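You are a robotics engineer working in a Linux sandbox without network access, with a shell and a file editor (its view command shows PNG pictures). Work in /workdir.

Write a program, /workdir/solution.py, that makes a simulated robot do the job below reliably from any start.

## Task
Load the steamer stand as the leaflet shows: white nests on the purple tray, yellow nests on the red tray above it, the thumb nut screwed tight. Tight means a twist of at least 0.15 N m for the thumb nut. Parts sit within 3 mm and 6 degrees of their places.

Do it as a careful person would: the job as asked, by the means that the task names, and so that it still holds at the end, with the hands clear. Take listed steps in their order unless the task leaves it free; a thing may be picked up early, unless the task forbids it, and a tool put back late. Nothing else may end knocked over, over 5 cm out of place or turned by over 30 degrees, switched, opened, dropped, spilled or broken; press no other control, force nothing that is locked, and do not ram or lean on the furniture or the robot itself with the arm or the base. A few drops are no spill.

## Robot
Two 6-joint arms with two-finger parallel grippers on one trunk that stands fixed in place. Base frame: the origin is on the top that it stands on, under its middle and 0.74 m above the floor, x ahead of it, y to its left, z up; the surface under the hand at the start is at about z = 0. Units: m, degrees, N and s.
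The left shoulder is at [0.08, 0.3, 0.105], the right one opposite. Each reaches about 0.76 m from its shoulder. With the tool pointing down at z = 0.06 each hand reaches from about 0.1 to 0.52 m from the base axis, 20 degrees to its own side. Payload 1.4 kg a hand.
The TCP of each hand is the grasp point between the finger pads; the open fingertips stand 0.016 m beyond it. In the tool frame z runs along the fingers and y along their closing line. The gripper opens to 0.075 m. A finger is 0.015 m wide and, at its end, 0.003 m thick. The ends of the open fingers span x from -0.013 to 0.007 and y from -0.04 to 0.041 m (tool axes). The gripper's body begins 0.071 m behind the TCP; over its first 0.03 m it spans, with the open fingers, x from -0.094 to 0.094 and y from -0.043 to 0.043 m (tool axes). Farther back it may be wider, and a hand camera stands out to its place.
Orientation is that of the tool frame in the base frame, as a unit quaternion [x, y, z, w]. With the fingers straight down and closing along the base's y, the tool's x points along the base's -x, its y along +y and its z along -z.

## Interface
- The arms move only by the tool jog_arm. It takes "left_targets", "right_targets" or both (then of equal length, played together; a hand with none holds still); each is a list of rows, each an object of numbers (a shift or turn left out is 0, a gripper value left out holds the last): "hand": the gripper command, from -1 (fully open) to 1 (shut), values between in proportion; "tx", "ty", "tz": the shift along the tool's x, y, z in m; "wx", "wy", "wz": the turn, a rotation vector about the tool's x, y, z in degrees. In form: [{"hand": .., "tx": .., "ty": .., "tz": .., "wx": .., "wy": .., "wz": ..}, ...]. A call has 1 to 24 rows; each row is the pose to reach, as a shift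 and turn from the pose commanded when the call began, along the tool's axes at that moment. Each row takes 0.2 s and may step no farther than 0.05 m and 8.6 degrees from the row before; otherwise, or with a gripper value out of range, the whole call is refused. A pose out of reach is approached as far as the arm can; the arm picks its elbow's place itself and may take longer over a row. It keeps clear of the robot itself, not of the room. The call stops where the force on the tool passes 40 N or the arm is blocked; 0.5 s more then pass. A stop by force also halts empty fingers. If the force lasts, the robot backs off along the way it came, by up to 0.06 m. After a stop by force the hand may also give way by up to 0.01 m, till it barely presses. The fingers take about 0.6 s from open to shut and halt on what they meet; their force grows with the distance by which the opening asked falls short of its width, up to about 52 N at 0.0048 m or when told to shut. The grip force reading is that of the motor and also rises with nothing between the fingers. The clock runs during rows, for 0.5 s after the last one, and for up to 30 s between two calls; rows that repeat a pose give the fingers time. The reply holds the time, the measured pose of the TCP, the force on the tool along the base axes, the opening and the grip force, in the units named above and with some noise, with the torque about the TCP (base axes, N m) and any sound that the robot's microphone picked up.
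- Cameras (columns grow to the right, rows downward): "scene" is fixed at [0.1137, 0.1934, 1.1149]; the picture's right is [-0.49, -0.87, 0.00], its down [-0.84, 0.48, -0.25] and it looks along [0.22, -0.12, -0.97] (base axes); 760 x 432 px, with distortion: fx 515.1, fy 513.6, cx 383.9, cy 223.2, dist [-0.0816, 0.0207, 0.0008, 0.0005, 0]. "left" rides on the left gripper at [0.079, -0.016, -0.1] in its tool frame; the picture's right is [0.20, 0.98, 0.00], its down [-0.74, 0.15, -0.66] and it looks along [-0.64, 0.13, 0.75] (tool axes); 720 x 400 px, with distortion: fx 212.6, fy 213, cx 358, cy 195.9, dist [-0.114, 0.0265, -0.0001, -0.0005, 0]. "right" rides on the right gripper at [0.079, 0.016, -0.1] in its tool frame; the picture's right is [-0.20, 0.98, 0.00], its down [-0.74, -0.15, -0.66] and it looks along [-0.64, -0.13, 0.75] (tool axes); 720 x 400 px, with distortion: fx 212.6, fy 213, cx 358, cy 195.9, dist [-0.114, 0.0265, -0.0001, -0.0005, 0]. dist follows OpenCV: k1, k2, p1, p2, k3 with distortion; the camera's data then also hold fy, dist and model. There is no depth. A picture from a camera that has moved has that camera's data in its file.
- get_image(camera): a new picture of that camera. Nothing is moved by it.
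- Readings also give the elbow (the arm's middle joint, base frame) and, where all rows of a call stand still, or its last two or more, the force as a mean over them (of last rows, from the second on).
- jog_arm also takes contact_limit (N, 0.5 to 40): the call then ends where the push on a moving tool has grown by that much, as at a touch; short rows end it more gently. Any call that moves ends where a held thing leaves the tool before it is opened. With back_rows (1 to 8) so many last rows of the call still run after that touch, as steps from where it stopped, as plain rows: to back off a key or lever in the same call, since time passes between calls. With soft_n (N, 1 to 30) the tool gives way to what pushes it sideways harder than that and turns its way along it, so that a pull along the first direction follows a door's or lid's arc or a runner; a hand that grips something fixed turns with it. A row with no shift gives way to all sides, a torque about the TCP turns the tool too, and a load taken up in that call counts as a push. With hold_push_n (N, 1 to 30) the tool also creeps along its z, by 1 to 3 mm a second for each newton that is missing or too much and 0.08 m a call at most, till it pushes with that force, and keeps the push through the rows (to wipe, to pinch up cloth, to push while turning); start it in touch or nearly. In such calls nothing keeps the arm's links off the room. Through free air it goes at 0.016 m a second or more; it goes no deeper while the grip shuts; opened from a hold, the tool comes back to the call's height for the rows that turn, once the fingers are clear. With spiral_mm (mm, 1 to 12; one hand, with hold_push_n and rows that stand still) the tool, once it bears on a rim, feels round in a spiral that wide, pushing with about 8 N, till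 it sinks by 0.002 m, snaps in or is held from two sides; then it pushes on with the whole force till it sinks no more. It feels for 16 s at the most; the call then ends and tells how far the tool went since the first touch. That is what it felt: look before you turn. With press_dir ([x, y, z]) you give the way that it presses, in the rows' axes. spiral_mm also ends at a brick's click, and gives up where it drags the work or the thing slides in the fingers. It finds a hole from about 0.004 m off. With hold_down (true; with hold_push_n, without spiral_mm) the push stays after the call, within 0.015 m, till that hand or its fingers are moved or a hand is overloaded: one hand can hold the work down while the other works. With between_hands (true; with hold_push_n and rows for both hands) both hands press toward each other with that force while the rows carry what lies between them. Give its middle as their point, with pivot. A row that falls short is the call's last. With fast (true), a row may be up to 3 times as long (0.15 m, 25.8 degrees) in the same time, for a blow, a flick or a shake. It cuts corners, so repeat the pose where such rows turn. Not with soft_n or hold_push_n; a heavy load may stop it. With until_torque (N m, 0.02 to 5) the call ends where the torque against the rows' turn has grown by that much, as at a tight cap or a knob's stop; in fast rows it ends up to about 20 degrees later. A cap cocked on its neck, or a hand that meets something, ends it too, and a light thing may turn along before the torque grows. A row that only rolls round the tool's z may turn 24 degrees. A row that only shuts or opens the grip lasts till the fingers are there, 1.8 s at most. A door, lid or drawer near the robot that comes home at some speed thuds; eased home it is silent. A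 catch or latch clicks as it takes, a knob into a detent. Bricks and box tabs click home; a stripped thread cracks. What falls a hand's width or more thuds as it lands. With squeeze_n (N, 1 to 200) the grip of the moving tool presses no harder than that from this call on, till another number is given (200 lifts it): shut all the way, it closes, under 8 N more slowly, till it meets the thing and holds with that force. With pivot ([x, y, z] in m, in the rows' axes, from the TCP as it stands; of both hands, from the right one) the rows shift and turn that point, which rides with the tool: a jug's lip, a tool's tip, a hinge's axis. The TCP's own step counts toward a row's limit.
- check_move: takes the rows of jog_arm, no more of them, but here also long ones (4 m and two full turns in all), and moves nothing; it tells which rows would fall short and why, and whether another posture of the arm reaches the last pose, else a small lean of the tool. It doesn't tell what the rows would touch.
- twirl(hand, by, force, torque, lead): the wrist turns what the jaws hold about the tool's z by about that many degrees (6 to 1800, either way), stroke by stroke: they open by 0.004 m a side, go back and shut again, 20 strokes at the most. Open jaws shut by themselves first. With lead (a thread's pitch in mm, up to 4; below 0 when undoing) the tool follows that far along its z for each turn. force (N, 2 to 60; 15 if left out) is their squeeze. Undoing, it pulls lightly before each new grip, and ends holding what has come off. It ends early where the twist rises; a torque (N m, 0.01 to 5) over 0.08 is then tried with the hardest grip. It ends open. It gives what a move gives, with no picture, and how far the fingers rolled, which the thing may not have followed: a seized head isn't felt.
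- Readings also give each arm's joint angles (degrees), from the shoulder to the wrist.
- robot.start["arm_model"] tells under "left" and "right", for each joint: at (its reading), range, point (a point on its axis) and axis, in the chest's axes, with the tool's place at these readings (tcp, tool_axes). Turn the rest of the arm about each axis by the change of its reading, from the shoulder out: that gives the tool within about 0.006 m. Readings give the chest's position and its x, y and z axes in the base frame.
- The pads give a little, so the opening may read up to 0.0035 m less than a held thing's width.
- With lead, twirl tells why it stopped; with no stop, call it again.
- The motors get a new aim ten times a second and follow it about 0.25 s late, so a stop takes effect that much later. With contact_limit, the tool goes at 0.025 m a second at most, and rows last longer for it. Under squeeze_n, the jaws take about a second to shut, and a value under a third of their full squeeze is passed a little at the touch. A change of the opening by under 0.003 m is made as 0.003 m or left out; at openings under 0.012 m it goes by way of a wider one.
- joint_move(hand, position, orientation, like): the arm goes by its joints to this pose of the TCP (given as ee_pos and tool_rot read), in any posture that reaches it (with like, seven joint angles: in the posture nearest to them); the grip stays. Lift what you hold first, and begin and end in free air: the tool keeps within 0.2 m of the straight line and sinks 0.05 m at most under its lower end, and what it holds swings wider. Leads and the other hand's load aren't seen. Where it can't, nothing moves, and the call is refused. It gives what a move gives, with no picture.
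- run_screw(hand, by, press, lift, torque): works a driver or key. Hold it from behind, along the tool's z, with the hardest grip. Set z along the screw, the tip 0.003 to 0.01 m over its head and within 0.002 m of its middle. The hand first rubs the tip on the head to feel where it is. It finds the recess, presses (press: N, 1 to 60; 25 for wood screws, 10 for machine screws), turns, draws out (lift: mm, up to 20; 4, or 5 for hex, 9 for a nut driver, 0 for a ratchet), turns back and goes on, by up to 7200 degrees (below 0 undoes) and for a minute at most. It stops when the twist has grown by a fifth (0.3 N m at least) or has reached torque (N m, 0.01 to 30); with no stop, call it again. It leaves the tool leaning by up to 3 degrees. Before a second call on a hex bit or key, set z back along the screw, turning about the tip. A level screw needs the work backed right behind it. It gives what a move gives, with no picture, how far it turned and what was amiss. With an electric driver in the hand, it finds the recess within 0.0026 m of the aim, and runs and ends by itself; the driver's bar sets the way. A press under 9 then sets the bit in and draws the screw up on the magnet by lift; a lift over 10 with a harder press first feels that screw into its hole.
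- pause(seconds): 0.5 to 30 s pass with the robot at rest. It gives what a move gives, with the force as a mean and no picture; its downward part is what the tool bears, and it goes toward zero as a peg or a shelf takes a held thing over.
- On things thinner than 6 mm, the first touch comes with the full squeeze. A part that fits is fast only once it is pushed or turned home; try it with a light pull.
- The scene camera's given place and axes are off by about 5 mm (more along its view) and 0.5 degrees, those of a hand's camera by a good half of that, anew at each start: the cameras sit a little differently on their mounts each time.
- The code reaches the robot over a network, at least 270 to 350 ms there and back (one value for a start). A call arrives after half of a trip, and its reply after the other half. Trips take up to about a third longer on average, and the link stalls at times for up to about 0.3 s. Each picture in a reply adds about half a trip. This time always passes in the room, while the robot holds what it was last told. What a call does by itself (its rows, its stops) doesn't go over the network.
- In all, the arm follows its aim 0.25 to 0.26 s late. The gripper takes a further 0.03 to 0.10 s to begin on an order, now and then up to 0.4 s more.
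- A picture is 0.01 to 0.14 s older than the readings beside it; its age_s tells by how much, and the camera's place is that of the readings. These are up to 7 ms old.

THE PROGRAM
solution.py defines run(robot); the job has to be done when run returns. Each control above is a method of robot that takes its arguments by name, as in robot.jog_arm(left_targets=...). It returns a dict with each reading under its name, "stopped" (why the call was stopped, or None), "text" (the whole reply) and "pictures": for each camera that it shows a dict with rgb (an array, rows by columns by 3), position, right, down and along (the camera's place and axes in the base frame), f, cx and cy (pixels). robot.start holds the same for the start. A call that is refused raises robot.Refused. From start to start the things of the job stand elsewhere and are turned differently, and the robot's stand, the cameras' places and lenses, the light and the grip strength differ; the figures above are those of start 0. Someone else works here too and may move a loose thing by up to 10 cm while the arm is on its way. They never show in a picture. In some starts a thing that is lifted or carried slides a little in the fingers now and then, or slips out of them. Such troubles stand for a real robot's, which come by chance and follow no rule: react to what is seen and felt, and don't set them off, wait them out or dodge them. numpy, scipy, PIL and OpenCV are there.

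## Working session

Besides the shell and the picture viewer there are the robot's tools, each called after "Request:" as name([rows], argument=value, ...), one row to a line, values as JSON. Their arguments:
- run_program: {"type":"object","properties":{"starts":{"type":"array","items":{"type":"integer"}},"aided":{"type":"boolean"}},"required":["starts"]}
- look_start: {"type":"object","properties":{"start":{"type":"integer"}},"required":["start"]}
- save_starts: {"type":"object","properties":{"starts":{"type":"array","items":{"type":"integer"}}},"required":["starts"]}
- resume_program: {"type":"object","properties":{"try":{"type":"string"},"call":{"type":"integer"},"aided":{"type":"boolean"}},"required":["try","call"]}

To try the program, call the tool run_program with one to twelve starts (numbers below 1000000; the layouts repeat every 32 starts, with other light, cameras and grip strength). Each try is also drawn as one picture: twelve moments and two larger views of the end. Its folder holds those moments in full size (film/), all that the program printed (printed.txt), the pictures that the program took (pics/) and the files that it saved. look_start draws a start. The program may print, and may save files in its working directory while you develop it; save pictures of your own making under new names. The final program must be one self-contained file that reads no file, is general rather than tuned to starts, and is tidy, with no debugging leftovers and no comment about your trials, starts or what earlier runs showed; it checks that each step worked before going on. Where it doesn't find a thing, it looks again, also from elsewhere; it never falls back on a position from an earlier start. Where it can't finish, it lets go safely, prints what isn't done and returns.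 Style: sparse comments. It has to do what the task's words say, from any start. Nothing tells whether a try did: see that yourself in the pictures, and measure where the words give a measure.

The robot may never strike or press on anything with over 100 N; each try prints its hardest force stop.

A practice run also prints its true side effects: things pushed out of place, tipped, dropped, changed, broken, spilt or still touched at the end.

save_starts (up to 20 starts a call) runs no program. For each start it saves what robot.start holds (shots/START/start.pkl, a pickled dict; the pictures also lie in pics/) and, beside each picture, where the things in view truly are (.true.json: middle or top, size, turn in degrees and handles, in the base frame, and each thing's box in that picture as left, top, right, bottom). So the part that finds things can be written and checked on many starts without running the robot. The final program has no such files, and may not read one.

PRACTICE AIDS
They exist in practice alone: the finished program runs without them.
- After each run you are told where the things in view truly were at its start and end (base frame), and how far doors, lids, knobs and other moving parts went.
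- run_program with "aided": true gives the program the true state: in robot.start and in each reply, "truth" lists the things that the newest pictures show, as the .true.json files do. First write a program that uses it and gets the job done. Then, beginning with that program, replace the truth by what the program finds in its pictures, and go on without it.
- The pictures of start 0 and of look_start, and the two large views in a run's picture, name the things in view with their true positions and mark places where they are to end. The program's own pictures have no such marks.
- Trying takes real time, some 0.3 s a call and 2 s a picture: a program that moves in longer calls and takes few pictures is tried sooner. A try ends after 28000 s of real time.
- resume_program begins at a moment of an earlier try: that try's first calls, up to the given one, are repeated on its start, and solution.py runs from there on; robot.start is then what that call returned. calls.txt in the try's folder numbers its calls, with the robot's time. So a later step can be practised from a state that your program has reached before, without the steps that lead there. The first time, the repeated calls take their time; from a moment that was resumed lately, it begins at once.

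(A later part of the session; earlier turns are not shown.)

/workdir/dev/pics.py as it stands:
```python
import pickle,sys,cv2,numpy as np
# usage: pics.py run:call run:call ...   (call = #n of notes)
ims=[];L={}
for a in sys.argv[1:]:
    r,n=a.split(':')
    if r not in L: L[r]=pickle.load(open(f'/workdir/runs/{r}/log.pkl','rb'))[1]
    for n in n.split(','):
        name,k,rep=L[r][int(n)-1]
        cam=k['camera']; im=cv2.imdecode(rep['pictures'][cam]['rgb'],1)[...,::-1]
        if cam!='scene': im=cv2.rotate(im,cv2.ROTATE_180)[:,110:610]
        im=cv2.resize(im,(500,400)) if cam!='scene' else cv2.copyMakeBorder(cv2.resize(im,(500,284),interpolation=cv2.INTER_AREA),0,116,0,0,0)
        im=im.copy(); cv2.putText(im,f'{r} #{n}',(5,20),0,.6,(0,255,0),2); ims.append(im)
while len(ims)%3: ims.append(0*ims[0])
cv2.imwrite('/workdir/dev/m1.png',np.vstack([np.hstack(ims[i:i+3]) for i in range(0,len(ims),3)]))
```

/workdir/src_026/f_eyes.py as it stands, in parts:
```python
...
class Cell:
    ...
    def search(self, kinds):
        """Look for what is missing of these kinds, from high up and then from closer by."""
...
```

View /workdir/dev/m1.png

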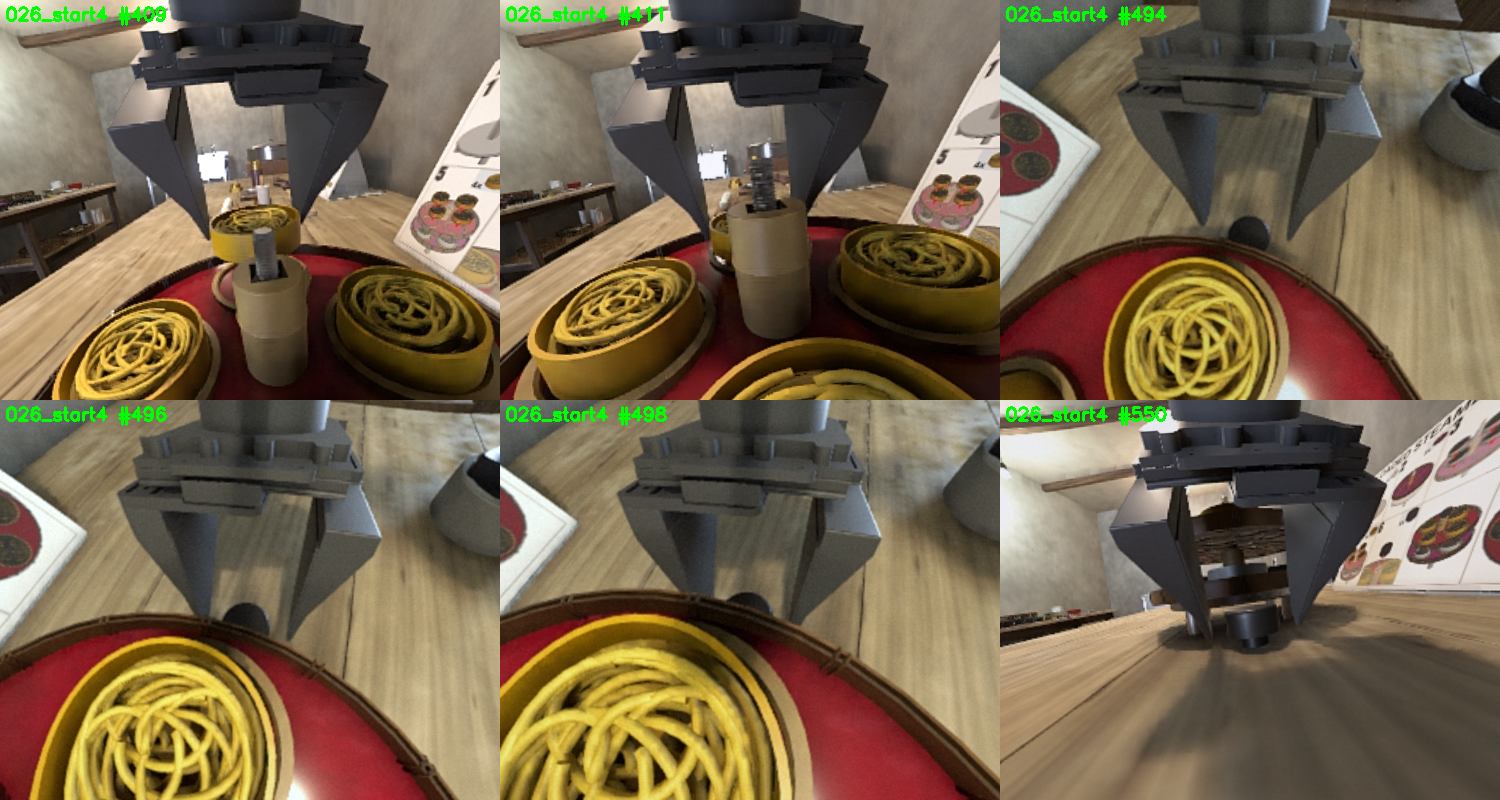

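```bash
cd /workdir && python dev/pics.py 026_start4:608,612,617,638,666 026_start28:436 && awk -F'#' '{split($2,a," "); if ((a[1]>=425 && a[1]<=510)) print}' runs/026_start28/notes.txt | grep -v " find " | grep -vE "match|settle|measured" | cut -c1-190 | head -70
```

```text
 847.6 #425 travel right 14 gap 16.5
 862.9 #434 gripped nut width 33.0 10.7
 865.2 #436 hold nut [57, 57, 57] 58 [0.08 2.85 2.7 ] [-0.    0.07 -0.  ]
 865.2 #436    held TRUE [0.179, -0.299, 0.047] err [-7.26  2.02  2.85] yaw 60/-60 tilt 1 lean 0.4 pad [-0.18 -2.85 12.84]
 865.2 #436 travel right 66 gap 9.8
 875.4 #439 travel right 15 gap 13.1
 880.0 #441 hold nut [48, 48, 48] 58 [ 0.06 -0.02 -0.32] [-0.02  0.08  0.  ]
 880.0 #441    held TRUE [0.333, -0.243, 0.175] err [-5.68 -2.55  2.26] yaw -107/133 tilt 0 lean 0.3 pad [-0.28 -2.85 13.14]
 882.4 #443 hold nut [42, 38, 37] 58 [ 0.04  0.11 -0.39] [-0.    0.03 -0.  ]
 882.4 #443    held TRUE [0.333, -0.242, 0.165] err [-5.52 -3.14  2.25] yaw -106/133 tilt 2 lean 2.0 pad [-0.34 -2.97 13.51]
 888.8 #447 hold nut [44, 43, 43] 58 [ 0.04 -0.31  0.1 ] [-0.02  0.04 -0.  ]
 888.8 #447    held TRUE [0.334, -0.242, 0.16] err [-4.7  -3.32  1.58] yaw -106/133 tilt 1 lean 0.6 pad [-0.39 -2.66 13.41]
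 888.8 #447 on stud [0.93 2.05 2.19] [-1.5, -0.5, 5.3]
 891.1 #449 hold nut [46, 46, 27] 58 [0.05 0.19 0.15] [ 0.01  0.04 -0.  ]
 891.1 #449    held TRUE [0.331, -0.241, 0.166] err [-5.84 -2.22  2.14] yaw -106/133 tilt 1 lean 2.0 pad [-0.44 -2.85 13.26]
 899.1 #454 hold nut [42, 41, 41] 58 [ 0.02 -0.07 -0.41] [-0.01  0.03 -0.  ]
 899.1 #454    held TRUE [0.333, -0.24, 0.16] err [-5.04 -2.93  1.05] yaw -106/134 tilt 1 lean 0.5 pad [-0.47 -2.79 13.67]
 899.1 #454 on stud [0.75 3.58 2.17] [-2.2, 0.2, 5.3]
 901.3 #456 hold nut [40, 41, 42] 58 [0.04 0.07 0.2 ] [ 0.    0.03 -0.  ]
 901.3 #456    held TRUE [0.333, -0.244, 0.166] err [-6.35 -1.59  2.39] yaw -107/133 tilt 1 lean 2.1 pad [-0.52 -2.86 13.47]
 909.3 #461 hold nut [49, 48, 48] 58 [ 0.04 -0.41 -0.01] [-0.01  0.05 -0.  ]
 909.3 #461    held TRUE [0.335, -0.244, 0.16] err [-5.71 -1.91  1.34] yaw -107/133 tilt 2 lean 0.9 pad [-0.57 -2.46 13.48]
 909.3 #461 on stud [0.81 2.83 2.05] [-2.1, 0.1, 4.4]
 911.4 #463 hold nut [52, 51, 25] 58 [0.04 0.48 0.1 ] [ 0.01  0.02 -0.  ]
 911.4 #463    held TRUE [0.334, -0.24, 0.166] err [-5.32 -2.37  2.06] yaw -107/133 tilt 1 lean 2.0 pad [-0.62 -2.93 13.38]
 924.4 #471 hold nut [41, 40, 39] 58 [ 0.03 -0.23 -0.06] [0.   0.03 0.  ]
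 924.4 #471    held TRUE [0.336, -0.24, 0.16] err [-5.19 -2.36  1.12] yaw -106/134 tilt 2 lean 0.8 pad [-0.67 -2.7  13.44]
 924.4 #471 on stud [1.21 2.91 1.86] [-2.7, 0.1, 3.9]
 926.7 #473 hold nut [39, 39, 40] 57 [ 0.03  0.18 -0.09] [ 0.01  0.02 -0.  ]
 926.7 #473    held TRUE [0.331, -0.243, 0.165] err [-5.73 -2.09  2.22] yaw -107/133 tilt 1 lean 1.9 pad [-0.71 -2.87 13.51]
 934.8 #478 hold nut [39, 37, 37] 58 [ 0.02 -0.14 -0.31] [-0.01  0.01 -0.  ]
 934.8 #478    held TRUE [0.332, -0.242, 0.16] err [-5.77 -2.52  0.96] yaw -108/132 tilt 1 lean 0.2 pad [-0.73 -2.74 13.82]
 934.8 #478 on stud [0.73 3.28 1.92] [-3.4, 0.0, 3.4]
 936.9 #480 hold nut [43, 43, 43] 57 [0.03 0.18 0.14] [-0.    0.02 -0.  ]
 936.9 #480    held TRUE [0.335, -0.245, 0.167] err [-6.1  -2.15  1.38] yaw -107/133 tilt 1 lean 2.1 pad [-0.78 -2.91 13.67]
 943.3 #484 hold nut [49, 48, 48] 57 [ 0.04 -0.21  0.52] [-0.01  0.03 -0.  ]
 943.3 #484    held TRUE [0.337, -0.244, 0.16] err [-4.69 -1.96  1.36] yaw -108/133 tilt 2 lean 0.5 pad [-0.82 -2.7  13.15]
 943.3 #484 on stud [1.79 2.7  1.45] [-4.5, -0.5, 3.0]
 945.5 #486 hold nut [49, 50, 50] 57 [0.05 0.08 0.06] [0.01 0.02 0.  ]
 945.5 #486    held TRUE [0.332, -0.239, 0.166] err [-5.23 -2.41  2.11] yaw -107/133 tilt 1 lean 2.2 pad [-0.87 -2.76 13.08]
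 956.8 #493 hold nut [42, 42, 42] 57 [ 0.03 -0.16 -0.08] [ 0.    0.02 -0.  ]
 956.8 #493    held TRUE [0.333, -0.239, 0.16] err [-4.74 -2.35  1.37] yaw -107/133 tilt 2 lean 1.2 pad [-0.9  -2.6  13.16]
 956.8 #493 on stud [1.   2.55 2.08] [-1.4, 0.1, 5.4]
 959.0 #495 hold nut [40, 40, 40] 57 [ 0.03  0.09 -0.11] [0.   0.01 0.  ]
 959.0 #495    held TRUE [0.33, -0.245, 0.166] err [-5.77 -2.88  1.96] yaw -107/133 tilt 1 lean 1.9 pad [-0.94 -2.69 13.25]
 966.9 #500 hold nut [43, 43, 43] 57 [ 0.02 -0.11 -0.12] [-0.01  0.02 -0.  ]
 966.9 #500    held TRUE [0.333, -0.245, 0.16] err [-5.31 -2.74  1.25] yaw -107/134 tilt 3 lean 1.5 pad [-0.96 -2.58 13.37]
 966.9 #500 on stud [1.12 2.31 1.99] [-1.6, -0.1, 3.6]
 966.9 #500 TROUBLE the thumb nut does not go over the stud ['    ~~~~~~~~~~^^', '    put(arm, seat)', '  File "solution.py", line 1786, in seat_nut']
 969.9 #502 hold nut [46, 47, 48] 58 [0.05 0.49 0.56] [-0.01  0.04 -0.  ]
 969.9 #502    held TRUE [0.322, -0.251, 0.2] err [-6.72 -1.31  2.31] yaw -106/134 tilt 7 lean 8.7 pad [-1.02 -3.07 12.81]
 969.9 #502 travel right 79 gap 14.1
 981.8 #505 hold nut [54, 54, 54] 57 [ 0.04 -0.26  0.02] [ 0.02  0.01 -0.  ]
 981.8 #505    held TRUE [0.202, -0.333, 0.05] err [-5.97  1.2   1.65] yaw 45/-75 tilt 2 lean 0.4 pad [-1.06 -2.81 12.8 ]
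 991.8 #509 lowered [-4.98  4.07  1.86] [-0.3, -0.8, 4.2]
```

View /workdir/dev/m1.png

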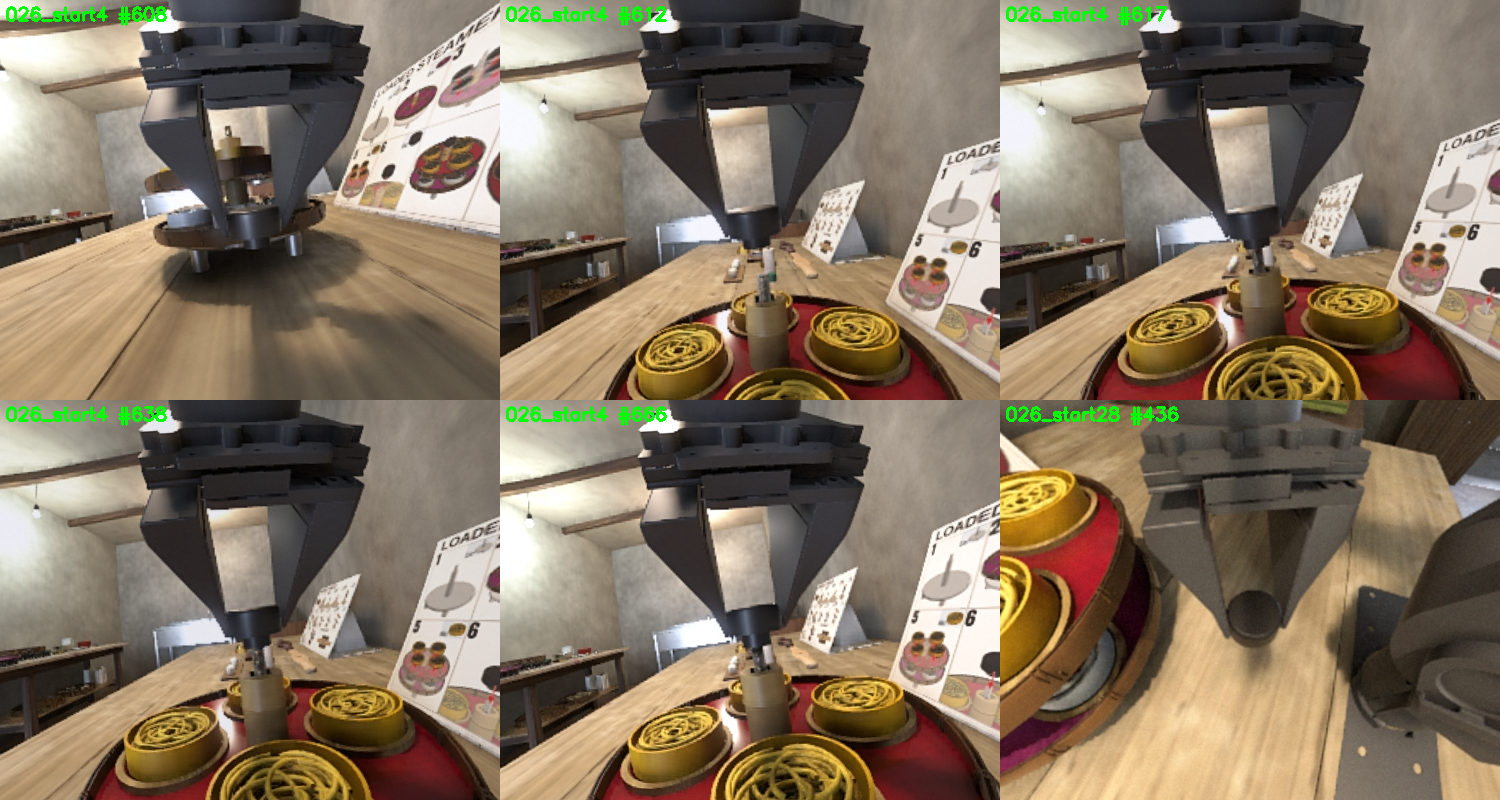

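```bash
cd /workdir && awk -F'#' '{split($2,a," "); if ((a[1]>=423 && a[1]<=456) || (a[1]>=555 && a[1]<=590)) print}' runs/026_start28/notes.txt | grep -v " find " | grep -vE "match" | cut -c1-170 | head -80
```

```text
 839.7 #423 measured right red off 0.2 from 0.19 mark 22 TRUE [0.335, -0.247, 0.107] err [-7.28 -0.99  0.3 ] yaw -12/78 tilt 0
 839.7 #423 NEST 54 90 [-0.8   0.16  0.31] lean 1.3 TRUE [0.323, -0.303, 0.097] err [-7.36 -1.69 -0.14] yaw 173/78 tilt 0 TRUE [0.335, -0.247, 0.107] err [-7.28 -0.99  0.
 839.7 #423 CHECKPOINT 10 after call 423
 839.7 #423 plan nut [[5.4]] [[9.2]] 0 0
 839.7 #423 chosen nut right tilt -10 cost 5.4 [ 0.17 -0.3   0.  ] -> [ 0.33 -0.25  0.13]
 839.7 #423 travel right 59 gap 5.1
 847.6 #425 measured right nut off 2.0 from 0.23 mark 23 TRUE [0.176, -0.299, 0.012] err [-5.83 -0.1  -0.01] yaw 61/-0 tilt 0
 847.6 #425 travel right 14 gap 16.5
 851.6 #427 measured right nut off 0.9 from 0.18 mark 23 TRUE [0.176, -0.299, 0.012] err [-6.13  0.05 -0.01] yaw 61/-0 tilt 0
 854.1 #429 measured right nut off 0.4 from 0.16 mark 23 TRUE [0.176, -0.299, 0.012] err [-6.12  0.12 -0.04] yaw 61/-0 tilt 0
 856.5 #431 measured right nut off 0.1 from 0.15 mark 23 TRUE [0.176, -0.299, 0.012] err [-6.11  0.12 -0.06] yaw 61/0 tilt 0
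 856.5 #431    settle [ 2.22 -0.66  0.18 -0.07 -0.12  0.03]
 858.7 #432    settle [-1.68  0.83 -0.39  0.26  0.67  0.19]
 860.3 #433    settle [-0.03 -0.07  0.38  0.    0.03  0.18]
 862.9 #434 gripped nut width 33.0 10.7
 865.2 #436 hold nut [57, 57, 57] 58 [0.08 2.85 2.7 ] [-0.    0.07 -0.  ]
 865.2 #436    held TRUE [0.179, -0.299, 0.047] err [-7.26  2.02  2.85] yaw 60/-60 tilt 1 lean 0.4 pad [-0.18 -2.85 12.84]
 865.2 #436 travel right 66 gap 9.8
 875.4 #439 travel right 15 gap 13.1
 880.0 #441 measured right red off 0.5 from 0.22 mark 24 TRUE [0.335, -0.247, 0.107] err [-6.76 -0.84  0.15] yaw -12/78 tilt 0
 880.0 #441 hold nut [48, 48, 48] 58 [ 0.06 -0.02 -0.32] [-0.02  0.08  0.  ]
 880.0 #441    held TRUE [0.333, -0.243, 0.175] err [-5.68 -2.55  2.26] yaw -107/133 tilt 0 lean 0.3 pad [-0.28 -2.85 13.14]
 882.4 #443 measured right red off 0.2 from 0.21 mark 24 TRUE [0.335, -0.247, 0.107] err [-6.84 -0.73  0.3 ] yaw -12/78 tilt 0
 882.4 #443 hold nut [42, 38, 37] 58 [ 0.04  0.11 -0.39] [-0.    0.03 -0.  ]
 882.4 #443    held TRUE [0.333, -0.242, 0.165] err [-5.52 -3.14  2.25] yaw -106/133 tilt 2 lean 2.0 pad [-0.34 -2.97 13.51]
 882.4 #443    settle [-2.36 -7.    0.   -0.11  0.01 -0.05]
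 884.7 #444    settle [ 5.68  3.02  0.    0.19 -0.28 -0.14]
 886.3 #445    settle [ 0.15  0.99  0.    0.04  0.03 -0.12]
 888.8 #447 hold nut [44, 43, 43] 58 [ 0.04 -0.31  0.1 ] [-0.02  0.04 -0.  ]
 888.8 #447    held TRUE [0.334, -0.242, 0.16] err [-4.7  -3.32  1.58] yaw -106/133 tilt 1 lean 0.6 pad [-0.39 -2.66 13.41]
 888.8 #447 on stud [0.93 2.05 2.19] [-1.5, -0.5, 5.3]
 891.1 #449 measured right red off 0.7 from 0.21 mark 24 TRUE [0.335, -0.247, 0.107] err [-6.92 -0.51  0.29] yaw -12/78 tilt 0
 891.1 #449 hold nut [46, 46, 27] 58 [0.05 0.19 0.15] [ 0.01  0.04 -0.  ]
 891.1 #449    held TRUE [0.331, -0.241, 0.166] err [-5.84 -2.22  2.14] yaw -106/133 tilt 1 lean 2.0 pad [-0.44 -2.85 13.26]
 891.1 #449    settle [-0.15 -8.89  0.   -0.12 -0.14 -0.14]
 893.4 #450    settle [ 2.27  3.1   0.    0.4  -0.02  0.22]
 895.1 #451    settle [ 1.44 -0.02  0.    0.02  0.03  0.26]
 896.7 #452    settle [ 0.63 -0.38  0.    0.1  -0.06 -0.29]
 899.1 #454 hold nut [42, 41, 41] 58 [ 0.02 -0.07 -0.41] [-0.01  0.03 -0.  ]
 899.1 #454    held TRUE [0.333, -0.24, 0.16] err [-5.04 -2.93  1.05] yaw -106/134 tilt 1 lean 0.5 pad [-0.47 -2.79 13.67]
 899.1 #454 on stud [0.75 3.58 2.17] [-2.2, 0.2, 5.3]
 901.3 #456 measured right red off 0.5 from 0.21 mark 24 TRUE [0.335, -0.247, 0.107] err [-7.   -0.37  0.3 ] yaw -12/78 tilt 0
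 901.3 #456 hold nut [40, 41, 42] 58 [0.04 0.07 0.2 ] [ 0.    0.03 -0.  ]
 901.3 #456    held TRUE [0.333, -0.244, 0.166] err [-6.35 -1.59  2.39] yaw -107/133 tilt 1 lean 2.1 pad [-0.52 -2.86 13.47]
 901.3 #456    settle [-1.24 -9.28  0.   -0.07 -0.06 -0.09]
1091.0 #556 measured right nut off 2.4 from 0.22 mark 26 TRUE [0.199, -0.33, 0.012] err [-5.57 -0.5  -0.01] yaw 44/0 tilt 0
1091.0 #556 travel right 13 gap 23.1
1093.9 #558 measured right nut off 0.6 from 0.18 mark 26 TRUE [0.199, -0.33, 0.012] err [-5.46 -0.26 -0.14] yaw 44/-0 tilt 0
1096.9 #560 measured right nut off 0.6 from 0.16 mark 26 TRUE [0.199, -0.33, 0.012] err [-5.54 -0.25 -0.06] yaw 44/0 tilt 0
1099.3 #562 measured right nut off 0.1 from 0.15 mark 26 TRUE [0.199, -0.33, 0.012] err [-5.56 -0.25  0.02] yaw 44/0 tilt 0
1099.3 #562    settle [ 1.95 -1.12 -0.05 -0.   -0.09 -0.02]
1101.6 #563    settle [-1.04  0.23 -0.86  0.22  0.34  0.03]
1103.4 #564    settle [-0.4  -0.23 -0.25  0.13  0.09 -0.16]
1105.7 #565 gripped nut width 33.5 7.9
1108.0 #567 hold nut [65, 65, 12] 67 [0.04 2.81 1.54] [-0.    0.08 -0.  ]
1108.0 #567    held TRUE [0.199, -0.33, 0.047] err [-5.47  1.68  1.14] yaw 44/-90 tilt 0 lean 0.0 pad [-0.25 -2.81 14.77]
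1108.0 #567 travel right 60 gap 17.4
1113.2 #569 measured right red off 0.7 from 0.22 mark 27 TRUE [0.335, -0.247, 0.107] err [-6.34 -0.05  0.05] yaw -12/78 tilt 0
1113.2 #569 travel right 18 gap 17.4
1117.0 #571 measured right red off 0.3 from 0.22 mark 27 TRUE [0.335, -0.247, 0.107] err [-6.2  -0.15  0.05] yaw -12/78 tilt 0
1117.0 #571 hold nut [50, 45, 24] 68 [ 0.04 -0.14 -0.29] [ 0.03  0.05 -0.  ]
1117.0 #571    held TRUE [0.338, -0.248, 0.177] err [-8.79 -0.37  1.07] yaw 142/8 tilt 0 lean 0.1 pad [-0.32 -2.67 15.01]
1119.6 #573 measured right red off 0.3 from 0.21 mark 27 TRUE [0.335, -0.247, 0.107] err [-6.08 -0.22  0.05] yaw -12/78 tilt 0
1119.6 #573 hold nut [63, 63, 15] 68 [ 0.04  0.03 -0.09] [ 0.01  0.07 -0.  ]
1119.6 #573    held TRUE [0.335, -0.248, 0.165] err [-7.67 -0.35  1.33] yaw 142/8 tilt 2 lean 1.7 pad [-0.38 -2.71 15.1 ]
1119.6 #573    settle [-0.44  1.68  0.    0.05 -0.01  0.2 ]
1121.9 #574    settle [-0.42  1.23  0.    0.06  0.03  0.21]
1123.5 #575    settle [-0.39  0.05  0.    0.05  0.04  0.55]
1126.0 #577 hold nut [56, 57, 17] 66 [ 0.03 -0.26 -0.5 ] [-0.    0.05 -0.  ]
1126.0 #577    held TRUE [0.335, -0.247, 0.151] err [-7.6  -0.5   1.34] yaw 141/7 tilt 0 lean 2.1 pad [-0.43 -2.46 15.6 ]
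1126.0 #577 on stud [-2.   -0.06 -6.2 ] [-0.3, 0.1, 2.4]
1132.2 #582 measured right red off 0.5 from 0.20 mark 27 TRUE [0.335, -0.247, 0.107] err [-6.12 -0.11 -0.02] yaw -12/78 tilt 0
1132.2 #582 gap 76 95 5.89 TRUE [0.335, -0.247, 0.151] err [-6.16 -0.15 -1.14] yaw 142/78 tilt 0 TRUE [0.335, -0.247, 0.107] err [-6.12 -0.11 -0.02] yaw -12/78 tilt 0
1134.8 #583 CHECKPOINT 11 after call 583
1134.8 #583 swing right [ 20.    91.14 160.  ]
1134.8 #583 travel right 25 gap 14.9
1134.8 #584 measured right red off 0.1 from 0.22 mark 27 TRUE [0.335, -0.247, 0.107] err [-6.13 -0.1  -0.03] yaw -12/78 tilt 0
1134.8 #584 travel right 24 gap 15.0
1139.1 #586 measured right red off 0.4 from 0.20 mark 27 TRUE [0.335, -0.247, 0.107] err [-6.21 -0.12 -0.01] yaw -12/78 tilt 0
1146.0 #589 measured right red off 0.5 from 0.18 mark 27 TRUE [0.335, -0.247, 0.107] err [-6.34 -0.05  0.12] yaw -12/78 tilt 0
```

```bash
cd /workdir && for r in runs/026_* runs/020_*; do echo -n "$r: "; grep -E "chosen nut" $r/notes.txt | awk '{printf "%s tilt %s; ", $5, $7}'; awk '/gripped nut/{f=1} f&&/on stud/{n++} END{print " on-stud tries", n}' $r/notes.txt; done; for r in runs/026_*; do grep -E "chosen (white|yellow|purple|red)" $r/notes.txt | awk '{print $4, $7}'; done | sort | uniq -c | sort -k2,2 -k3,3n | awk '{printf "%s:%s×%s  ", $2,$3,$1}'
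```

```text
runs/026_start10: right tilt -15;  on-stud tries 2
runs/026_start110: right tilt 40;  on-stud tries 1
runs/026_start112: right tilt 10;  on-stud tries 1
runs/026_start120: right tilt 10;  on-stud tries 1
runs/026_start147: right tilt 25;  on-stud tries 2
runs/026_start150: left tilt 35; left tilt -10; left tilt 35; left tilt 45; right tilt 35; left tilt 35; left tilt -5; left tilt 30;  on-stud tries 
runs/026_start153: left tilt 10;  on-stud tries 1
runs/026_start23: right tilt -15;  on-stud tries 2
runs/026_start28: right tilt -10; right tilt 5;  on-stud tries 9
runs/026_start4: left tilt -15; right tilt 45; right tilt 45; right tilt 30;  on-stud tries 11
runs/026_start5: right tilt 15;  on-stud tries 1
runs/026_start6: right tilt 20;  on-stud tries 3
runs/020_start0:  on-stud tries 
runs/020_start1: left tilt 45; left tilt 45; left tilt 45; left tilt 45; left tilt 40;  on-stud tries 1
runs/020_start10: right tilt -10;  on-stud tries 
runs/020_start15: left tilt 15;  on-stud tries 1
runs/020_start2: right tilt 20;  on-stud tries 1
runs/020_start21:  on-stud tries 
runs/020_start4:  on-stud tries 
runs/020_start5:  on-stud tries 
runs/020_start6: right tilt 20;  on-stud tries 3
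runs/020_start7: left tilt 15;  on-stud tries 1
runs/020_start8: right tilt 50; right tilt 30;  on-stud tries 2
runs/020_start9: right tilt 35; right tilt 35; right tilt 15; right tilt 35; right tilt 15; right tilt 35; right tilt 15; right tilt 35; right tilt 15; right tilt 35; right tilt 15; right tilt 35; right tilt 15; right tilt 35;  on-stud tries 1
purple:35×9  purple:40×15  red:15×4  red:20×18  red:30×2  white:-10×3  white:-5×5  white:0×3  white:5×9  white:10×4  white:15×4  white:20×1  white:30×12  white:35×6  white:40×3  white:50×1  yellow:-10×1  yellow:0×3  yellow:5×13  yellow:10×6  yellow:15×5  yellow:20×3  yellow:25×3  yellow:30×6  yellow:35×6  yellow:40×2  yellow:45×2  yellow:50×1  
```

```bash
cd /workdir && cat > dev/b1.py <<'E'
import re,glob,sys,numpy as np
np.set_printoptions(suppress=True,precision=1,linewidth=200,floatmode='fixed')
rows=[]
for f in sorted(glob.glob('/workdir/runs/%s_*/notes.txt'%sys.argv[1])):
    tilt=None;last=None;g=None
    for l in open(f):
        w=l.split()
        if len(w)<4: continue
        if w[2]=='chosen': tilt=int(w[6]); arm=w[4]
        if w[2]=='measured' and 'err' in l: last=np.array(re.search(r'err \[([^\]]*)\]',l).group(1).split(),float)
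        if w[2]=='gripped': g=(w[3],last,w[5]); ch=None
        if w[2]=='hold' and g:
            m=re.findall(r'\[([^\]]*)\]',l); ch=np.array(m[1].split(),float); fo=m[0],l.split(']')[1].split()[0]
        if w[2]=='held' and g and 'err' in l:
            e=np.array(re.search(r'err \[([^\]]*)\]',l).group(1).split(),float); h=np.radians(float(re.search(r'yaw \S+/(\S+)',l).group(1)))
            d=e-g[1]; R=np.array([[np.cos(h),np.sin(h),0],[-np.sin(h),np.cos(h),0],[0,0,1]])
            rows.append((g[0],tilt,f.split('/')[3],w[1],arm,R@d,ch,g[2],re.search(r'tilt (\d+)',l).group(1))); g=None
for r in sorted(rows,key=lambda r:(r[0]=='nut',r[1])):
    if r[0] in sys.argv[2:]: print('%-6s %3d %-13s %-5s %-5s'%r[:5],'err change',r[5],'fit',r[6],'true move',r[6]-r[5],r[7],r[8])
E
python dev/b1.py 026 nut white yellow | cut -c1-150; python dev/b1.py 020 nut | cut -c1-150
```

```text
white  -10 026_start10   #217  right err change [-1.8  0.3  3.4] fit [0.1 0.6 2.7] true move [ 1.9  0.3 -0.7] 55.2 0
yellow -10 026_start147  #461  left  err change [-0.1  0.2  1.1] fit [ 0.1 -0.7  1.7] true move [ 0.1 -0.9  0.6] 55.3 0
white  -10 026_start28   #216  right err change [ 2.0 -0.1 -4.0] fit [-0.2  2.4 -4.1] true move [-2.2  2.5 -0.2] 55.1 1
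white   -5 026_start10   #259  right err change [-0.5 -0.5  2.2] fit [0.1 0.8 2.0] true move [ 0.5  1.4 -0.2] 55.0 0
white   -5 026_start110  #248  right err change [-1.8 -0.3  1.7] fit [2.6 1.5 1.1] true move [ 4.4  1.8 -0.6] 55.1 22
white   -5 026_start112  #223  left  err change [-1.6  0.4  0.9] fit [ 0.0 -0.8  1.3] true move [ 1.6 -1.2  0.5] 55.2 0
white   -5 026_start150  #234  left  err change [-0.4  0.1  1.6] fit [ 0.0 -0.4  1.4] true move [ 0.5 -0.4 -0.2] 55.0 0
white   -5 026_start153  #189  left  err change [-0.9 -0.6  0.7] fit [-0.0 -1.0  0.2] true move [ 0.9 -0.4 -0.5] 55.1 0
yellow   0 026_start10   #445  right err change [-1.7  1.0  2.3] fit [0.1 0.8 1.6] true move [ 1.8 -0.2 -0.6] 55.2 0
white    0 026_start147  #249  left  err change [ 0.3 -0.6  0.3] fit [-0.0 -0.5  0.0] true move [-0.3  0.2 -0.3] 55.3 0
white    0 026_start150  #189  left  err change [ 0.2 -0.0  0.7] fit [-0.0 -0.1  0.4] true move [-0.2 -0.1 -0.4] 55.0 0
yellow   0 026_start150  #376  left  err change [-0.3  1.0 -1.0] fit [-0.0  0.1 -0.5] true move [ 0.3 -0.9  0.5] 55.2 0
white    0 026_start23   #189  right err change [-0.8  0.2  0.2] fit [-0.0 -0.3 -0.2] true move [ 0.7 -0.5 -0.4] 55.2 0
yellow   0 026_start23   #386  right err change [-1.1  0.5  0.1] fit [ 0.0 -0.0  0.3] true move [ 1.1 -0.5  0.1] 55.2 0
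yellow   5 026_start10   #376  right err change [ 0.3 -0.2 -0.5] fit [-0.0  0.4 -0.4] true move [-0.3  0.5  0.2] 55.2 0
yellow   5 026_start10   #398  right err change [-0.5  0.1  0.3] fit [0.0 0.5 0.2] true move [ 0.5  0.4 -0.1] 55.1 0
yellow   5 026_start110  #353  right err change [-0.7  0.6  0.5] fit [0.0 1.7 0.4] true move [ 0.7  1.1 -0.1] 55.1 0
yellow   5 026_start110  #396  right err change [-1.9 -0.6  1.9] fit [0.1 2.2 2.7] true move [2.0 2.9 0.7] 55.3 0
yellow   5 026_start112  #348  right err change [ 0.5  0.0 -0.6] fit [-0.0 -1.9 -0.4] true move [-0.5 -1.9  0.2] 55.2 0
yellow   5 026_start112  #370  right err change [-0.2  0.8  0.1] fit [-0.0 -1.8  0.1] true move [ 0.2 -2.6 -0.0] 55.2 0
white    5 026_start120  #227  right err change [ 0.3 -0.7  0.8] fit [-0.0 -0.6  0.3] true move [-0.3  0.0 -0.5] 54.9 0
white    5 026_start120  #354  left  err change [ 0.6  0.4 -0.4] fit [-0.0 -0.1 -0.3] true move [-0.6 -0.6  0.1] 54.9 0
yellow   5 026_start120  #429  right err change [-1.4  0.0  1.0] fit [ 0.0 -0.7  0.6] true move [ 1.5 -0.8 -0.4] 54.9 0
yellow   5 026_start120  #483  right err change [-0.6  0.1 -0.2] fit [ 0.0 -0.6  0.9] true move [ 0.6 -0.7  1.1] 55.3 1
white    5 026_start147  #224  left  err change [-0.9  0.7  1.1] fit [ 0.0 -0.2  0.9] true move [ 0.9 -0.9 -0.3] 55.3 0
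white    5 026_start150  #210  left  err change [-0.1 -0.4  0.3] fit [-0.0  0.1  0.5] true move [0.1 0.5 0.2] 55.2 0
yellow   5 026_start150  #326  left  err change [-0.1 -0.2 -0.8] fit [-0.0  0.1 -1.0] true move [ 0.0  0.3 -0.2] 54.8 0
white    5 026_start153  #211  left  err change [-0.7  0.6 -0.0] fit [-0.0 -0.6 -0.6] true move [ 0.7 -1.2 -0.6] 55.1 0
white    5 026_start153  #236  left  err change [-0.2  0.9 -0.3] fit [-0.0 -0.6 -0.5] true move [ 0.2 -1.6 -0.3] 55.1 1
white    5 026_start153  #263  left  err change [ 0.1 -0.6 -0.3] fit [-0.0 -0.5 -0.5] true move [-0.1  0.1 -0.3] 54.7 0
yellow   5 026_start23   #335  right err change [ 0.2  0.8 -0.1] fit [ 0.0 -0.1 -0.1] true move [-0.2 -1.0  0.0] 55.0 0
white    5 026_start28   #190  right err change [ 0.3 -0.9  1.1] fit [0.0 2.3 0.3] true move [-0.2  3.2 -0.7] 55.1 0
yellow   5 026_start28   #346  right err change [-0.7 -0.3  1.6] fit [0.1 2.7 1.0] true move [ 0.7  2.9 -0.6] 55.1 1
yellow   5 026_start28   #389  right err change [ 0.4 -0.6 -0.1] fit [ 0.0  2.4 -0.7] true move [-0.4  3.1 -0.5] 55.1 0
white    5 026_start5    #197  right err change [-0.6  0.0  1.4] fit [ 0.0 -0.3  1.2] true move [ 0.6 -0.3 -0.2] 55.2 0
yellow   5 026_start5    #343  right err change [-1.3  0.8  0.5] fit [-0.0 -1.0 -0.3] true move [ 1.3 -1.8 -0.8] 55.2 0
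yellow  10 026_start110  #375  right err change [-1.0  0.8  1.2] fit [0.0 1.9 1.2] true move [1.1 1.1 0.0] 55.3 0
white   10 026_start120  #197  left  err change [-0.4  1.3  0.8] fit [-0.0 -0.3  0.7] true move [ 0.4 -1.7 -0.1] 55.3 0
white   10 026_start147  #201  left  err change [-0.5  1.1  0.2] fit [-0.0 -0.3 -0.0] true move [ 0.5 -1.4 -0.2] 55.1 0
white   10 026_start23   #217  right err change [-0.6 -0.7 -0.5] fit [ 0.0 -0.3  0.8] true move [0.6 0.4 1.3] 55.2 0
yellow  10 026_start23   #362  right err change [-0.1  0.4  0.2] fit [ 0.0 -0.0  0.3] true move [ 0.1 -0.4  0.0] 55.2 0
yellow  10 026_start28   #368  right err change [-1.4 -0.1  1.7] fit [0.1 2.6 1.2] true move [ 1.4  2.7 -0.5] 55.1 1
yellow  10 026_start5    #413  right err change [-0.5  0.4  0.4] fit [ 0.1 -0.8  0.9] true move [ 0.6 -1.2  0.6] 55.2 0
white   10 026_start6    #282  right err change [-0.8  0.2  0.6] fit [ 0.0 -0.3  0.5] true move [ 0.8 -0.5 -0.1] 55.2 0
yellow  10 026_start6    #347  right err change [ 0.3 -0.7 -1.8] fit [-0.0 -0.6 -1.2] true move [-0.3  0.1  0.6] 55.2 0
yellow  10 026_start6    #525  right err change [ 1.5 -0.3 -1.4] fit [-0.0 -1.0 -1.1] true move [-1.5 -0.7  0.2] 55.2 0
white   15 026_start110  #220  right err change [-0.6  0.1  1.1] fit [-0.0  1.7  1.8] true move [0.6 1.6 0.7] 55.3 0
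yellow  15 026_start120  #458  right err change [ 0.6 -1.4 -1.4] fit [-0.0 -0.6 -0.5] true move [-0.6  0.8  0.8] 54.9 1
white   15 026_start4    #194  left  err change [ 0.4 -0.3 -0.5] fit [-0.0 -0.8 -0.9] true move [-0.4 -0.4 -0.4] 55.1 0
yellow  15 026_start4    #334  right err change [ 0.3  0.2 -1.0] fit [-0.0 -0.8 -0.7] true move [-0.3 -1.1  0.3] 54.8 0
white   15 026_start5    #248  right err change [-0.6 -0.3  0.7] fit [-0.0 -0.4  0.2] true move [ 0.6 -0.1 -0.5] 55.2 0
white   15 026_start6    #199  right err change [-0.6  0.5  0.3] fit [-0.0 -0.1 -0.0] true move [ 0.6 -0.6 -0.3] 55.2 0
yellow  15 026_start6    #372  right err change [ 0.3  0.8 -2.0] fit [-0.0 -0.5 -1.5] true move [-0.3 -1.3  0.5] 55.2 1
white   20 026_start112  #251  right err change [-1.8 -0.4  1.1] fit [-0.0 -1.8  0.9] true move [ 1.8 -1.4 -0.2] 55.1 0
yellow  20 026_start112  #398  right err change [-0.3 -0.0 -0.7] fit [-0.0 -1.9 -0.7] true move [ 0.3 -1.9 -0.0] 55.0 0
yellow  20 026_start150  #351  right err change [-0.0 -0.2  0.2] fit [0.0 0.8 0.2] true move [ 0.0  1.0 -0.0] 55.0 0
yellow  20 026_start5    #365  right err change [ 0.5 -0.2 -1.0] fit [-0.0 -1.1 -0.8] true move [-0.5 -0.9  0.2] 55.2 0
yellow  25 026_start147  #346  right err change [ 0.0 -0.4 -0.2] fit [ 0.0 -0.5  0.4] true move [-0.0 -0.0  0.7] 55.1 1
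yellow  25 026_start23   #414  right err change [0.0 0.1 0.0] fit [ 0.0 -0.1  0.8] true move [ 0.0 -0.2  0.8] 55.2 0
yellow  25 026_start4    #381  left  err change [ 0.4  0.1 -0.2] fit [ 0.0 -1.2 -0.6] true move [-0.4 -1.3 -0.4] 55.1 1
white   30 026_start10   #190  right err change [-0.3 -0.1  0.2] fit [-0.0  0.6  0.5] true move [0.2 0.7 0.3] 55.1 0
yellow  30 026_start10   #423  right err change [-0.9  0.8  0.6] fit [0.0 0.5 0.8] true move [ 0.9 -0.4  0.2] 55.1 0
white   30 026_start110  #197  right err change [-0.0 -0.3  0.0] fit [-0.0  1.2  0.8] true move [0.0 1.5 0.8] 55.3 0
white   30 026_start112  #197  left  err change [-0.2  2.4  0.5] fit [-0.0 -0.4  0.5] true move [ 0.2 -2.8  0.0] 55.2 0
white   30 026_start112  #277  right err change [ 0.4 -1.0 -0.1] fit [-0.0 -1.8 -0.0] true move [-0.4 -0.8  0.1] 55.1 1
yellow  30 026_start112  #421  right err change [0.2 0.9 0.5] fit [ 0.0 -1.8 -0.1] true move [-0.2 -2.7 -0.6] 55.1 0
white   30 026_start120  #262  left  err change [0.2 0.2 0.3] fit [-0.0 -0.1  0.4] true move [-0.2 -0.3  0.1] 55.3 0
yellow  30 026_start153  #332  right err change [-0.1  0.6 -0.0] fit [0.0 0.5 0.7] true move [ 0.1 -0.1  0.7] 55.1 0
yellow  30 026_start153  #366  left  err change [0.2 1.2 0.2] fit [ 0.0 -0.3  0.3] true move [-0.2 -1.4  0.0] 55.4 0
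white   30 026_start23   #242  right err change [-0.5 -0.6  0.4] fit [ 0.0 -0.5  1.0] true move [0.5 0.2 0.6] 55.2 0
white   30 026_start23   #267  left  err change [0.6 0.2 0.7] fit [-0.0 -0.1  0.8] true move [-0.6 -0.3  0.0] 55.2 1
white   30 026_start4    #265  right err change [-0.8 -0.7  1.2] fit [ 0.0 -0.6  0.8] true move [ 0.8  0.1 -0.4] 55.1 1
yellow  30 026_start4    #360  left  err change [-0.5 -0.6 -0.4] fit [ 0.0 -1.0 -0.6] true move [ 0.5 -0.4 -0.2] 54.8 0
white   30 026_start5    #225  right err change [-0.7  1.4  0.5] fit [ 0.0 -0.9  0.7] true move [ 0.7 -2.3  0.2] 55.2 0
yellow  30 026_start5    #390  right err change [-0.6 -1.0 -0.5] fit [ 0.0 -1.1 -0.3] true move [ 0.6 -0.1  0.2] 55.0 0
white   30 026_start6    #220  right err change [-1.6  0.8  0.7] fit [ 0.0 -0.4  0.6] true move [ 1.6 -1.1 -0.1] 55.2 0
white   30 026_start6    #255  left  err change [-0.1  0.1  0.6] fit [-0.0 -0.1  0.1] true move [ 0.1 -0.2 -0.5] 55.2 0
white   35 026_start10   #303  left  err change [0.5 0.0 0.3] fit [-0.0 -0.1  0.4] true move [-0.5 -0.1  0.0] 55.1 0
white   35 026_start110  #283  left  err change [0.2 0.5 0.0] fit [-0.0 -0.1  0.5] true move [-0.2 -0.7  0.5] 55.3 0
yellow  35 026_start120  #509  right err change [-0.5  0.1 -0.2] fit [ 0.0 -0.8 -0.2] true move [ 0.5 -0.8  0.1] 55.3 1
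white   35 026_start147  #277  left  err change [-0.9  0.9  0.9] fit [-0.0 -0.2  0.2] true move [ 0.9 -1.1 -0.8] 55.1 1
yellow  35 026_start147  #389  left  err change [-0.1  0.7 -0.1] fit [ 0.0 -0.5  0.2] true move [ 0.1 -1.2  0.3] 55.3 0
yellow  35 026_start153  #390  left  err change [0.1 0.0 0.1] fit [ 0.0 -0.5 -0.2] true move [-0.0 -0.5 -0.3] 55.1 0
yellow  35 026_start153  #420  right err change [-0.2  0.1  0.3] fit [-0.0  0.7  0.6] true move [0.2 0.6 0.2] 55.1 0
white   35 026_start28   #274  left  err change [ 0.4 -0.2  0.5] fit [-0.0  0.5  0.2] true move [-0.4  0.7 -0.3] 55.1 0
white   35 026_start4    #215  left  err change [-0.3  0.3  1.1] fit [-0.0 -0.7  0.2] true move [ 0.2 -0.9 -0.9] 55.1 0
yellow  35 026_start4    #405  right err change [-0.7  0.1 -0.4] fit [ 0.0 -0.8  0.1] true move [ 0.7 -0.9  0.4] 55.1 0
yellow  35 026_start4    #473  right err change [ 0.1  0.3 -0.2] fit [ 0.0 -0.8  0.5] true move [-0.1 -1.1  0.8] 55.1 0
white   35 026_start5    #271  left  err change [0.6 2.0 0.5] fit [-0.0 -0.1  0.6] true move [-0.6 -2.0  0.0] 55.2 0
yellow  40 026_start147  #421  right err change [-0.9  1.2  0.1] fit [ 0.0 -0.3  1.3] true move [ 0.9 -1.4  1.2] 55.1 0
white   40 026_start150  #262  left  err change [-0.7 -0.5  0.6] fit [-0.0  0.2  1.0] true move [0.7 0.8 0.4] 55.0 0
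yellow  40 026_start150  #405  right err change [-0.1  0.2  0.6] fit [0.0 0.8 1.1] true move [0.1 0.6 0.5] 55.0 0
white   40 026_start28   #247  left  err change [-0.6 -1.3 -0.1] fit [-0.0  0.8  0.1] true move [0.6 2.1 0.2] 55.1 0
white   40 026_start4    #238  left  err change [-0.4 -0.1 -0.1] fit [ 0.0 -1.0 -0.3] true move [ 0.4 -0.9 -0.2] 55.1 0
yellow  45 026_start110  #436  right err change [-1.0 -0.1  0.1] fit [0.0 1.3 0.8] true move [1.0 1.4 0.7] 54.9 1
yellow  45 026_start28   #411  right err change [-0.2  0.3 -0.4] fit [ 0.0  2.2 -0.3] true move [0.2 1.9 0.1] 54.9 0
white   50 026_start120  #286  left  err change [-1.0 -1.4 -0.0] fit [ 0.0 -1.4 -0.2] true move [ 1.1 -0.1 -0.2] 54.9 0
yellow  50 026_start6    #448  right err change [ 0.2 -1.5 -0.4] fit [ 0.0 -1.5 -0.4] true move [-0.2 -0.0  0.0] 55.2 1
nut    -15 026_start10   #470  right err change [ 0.1 -0.4  1.2] fit [0.0 0.6 0.9] true move [-0.0  1.0 -0.3] 32.7 1
nut    -15 026_start23   #436  right err change [-1.3  0.5  0.9] fit [0.0 0.2 0.7] true move [ 1.3 -0.3 -0.2] 32.9 1
nut    -10 026_start28   #436  right err change [-2.2 -0.0  2.9] fit [0.1 2.9 2.7] true move [ 2.3  2.9 -0.2] 33.0 1
nut      5 026_start28   #567  right err change [-1.9  0.1  1.1] fit [0.0 2.8 1.5] true move [2.0 2.7 0.4] 33.5 0
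nut     10 026_start112  #446  right err change [-1.9 -1.0  1.3] fit [ 0.0 -1.4  1.3] true move [ 1.9 -0.5  0.0] 33.1 1
nut     10 026_start120  #533  right err change [-1.8 -0.3  0.5] fit [ 0.0 -0.5  1.1] true move [ 1.8 -0.2  0.6] 32.9 0
nut     10 026_start153  #451  left  err change [-0.2 -0.3 -0.1] fit [ 0.0 -0.5 -0.2] true move [ 0.2 -0.2 -0.1] 32.6 0
nut     15 026_start5    #440  right err change [ 1.1  0.6 -1.0] fit [-0.0 -1.2 -1.4] true move [-1.1 -1.8 -0.4] 33.4 1
nut     20 026_start6    #548  right err change [-1.3  0.5  0.4] fit [ 0.0 -0.5  0.8] true move [ 1.3 -1.0  0.4] 33.5 0
nut     25 026_start147  #499  right err change [-1.8 -0.1  0.8] fit [ 0.0 -0.2  1.8] true move [ 1.8 -0.1  1.0] 33.3 0
nut     30 026_start4    #733  right err change [-1.5  1.9  1.3] fit [ 0.0 -0.6  0.9] true move [ 1.5 -2.5 -0.3] 33.3 0
nut     40 026_start110  #460  right err change [ 0.2 -1.3  0.3] fit [-0.0  1.4  1.2] true move [-0.2  2.8  0.9] 33.3 0
nut     45 026_start4    #608  right err change [ 0.5 -2.2 -2.3] fit [ 0.7 -2.1 -2.3] true move [0.2 0.1 0.0] 33.3 1
nut     15 020_start15   #406  left  err change [-0.7 -0.7  0.4] fit [ 0.0 -0.5  0.9] true move [0.7 0.2 0.6] 33.0 0
nut     15 020_start7    #364  left  err change [-0.1 -0.8  0.3] fit [0.0 1.0 0.2] true move [ 0.1  1.8 -0.1] 33.3 1
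nut     20 020_start2    #392  right err change [ 1.8 -0.9 -1.1] fit [-0.0  0.6 -1.5] true move [-1.8  1.4 -0.4] 32.9 0
nut     20 020_start6    #406  right err change [-0.7  0.6  0.2] fit [ 0.0 -1.0  0.7] true move [ 0.7 -1.6  0.4] 33.5 0
nut     30 020_start8    #385  right err change [-1.5 -0.1  0.4] fit [-0.0  0.2  1.5] true move [1.5 0.3 1.1] 33.3 0
nut     35 020_start9    #474  right err change [-0.2  1.5 -0.9] fit [ 0.1  0.8 -1.6] true move [ 0.3 -0.6 -0.7] 33.3 1
nut     40 020_start1    #435  left  err change [ 0.8 -0.2  0.4] fit [1.2 0.0 0.9] true move [0.4 0.3 0.5] 33.2 0
nut     45 020_start1    #408  left  err change [-4.2 -1.3  0.6] fit [-4.8 -2.0  0.8] true move [-0.5 -0.8  0.1] 33.2 0
```

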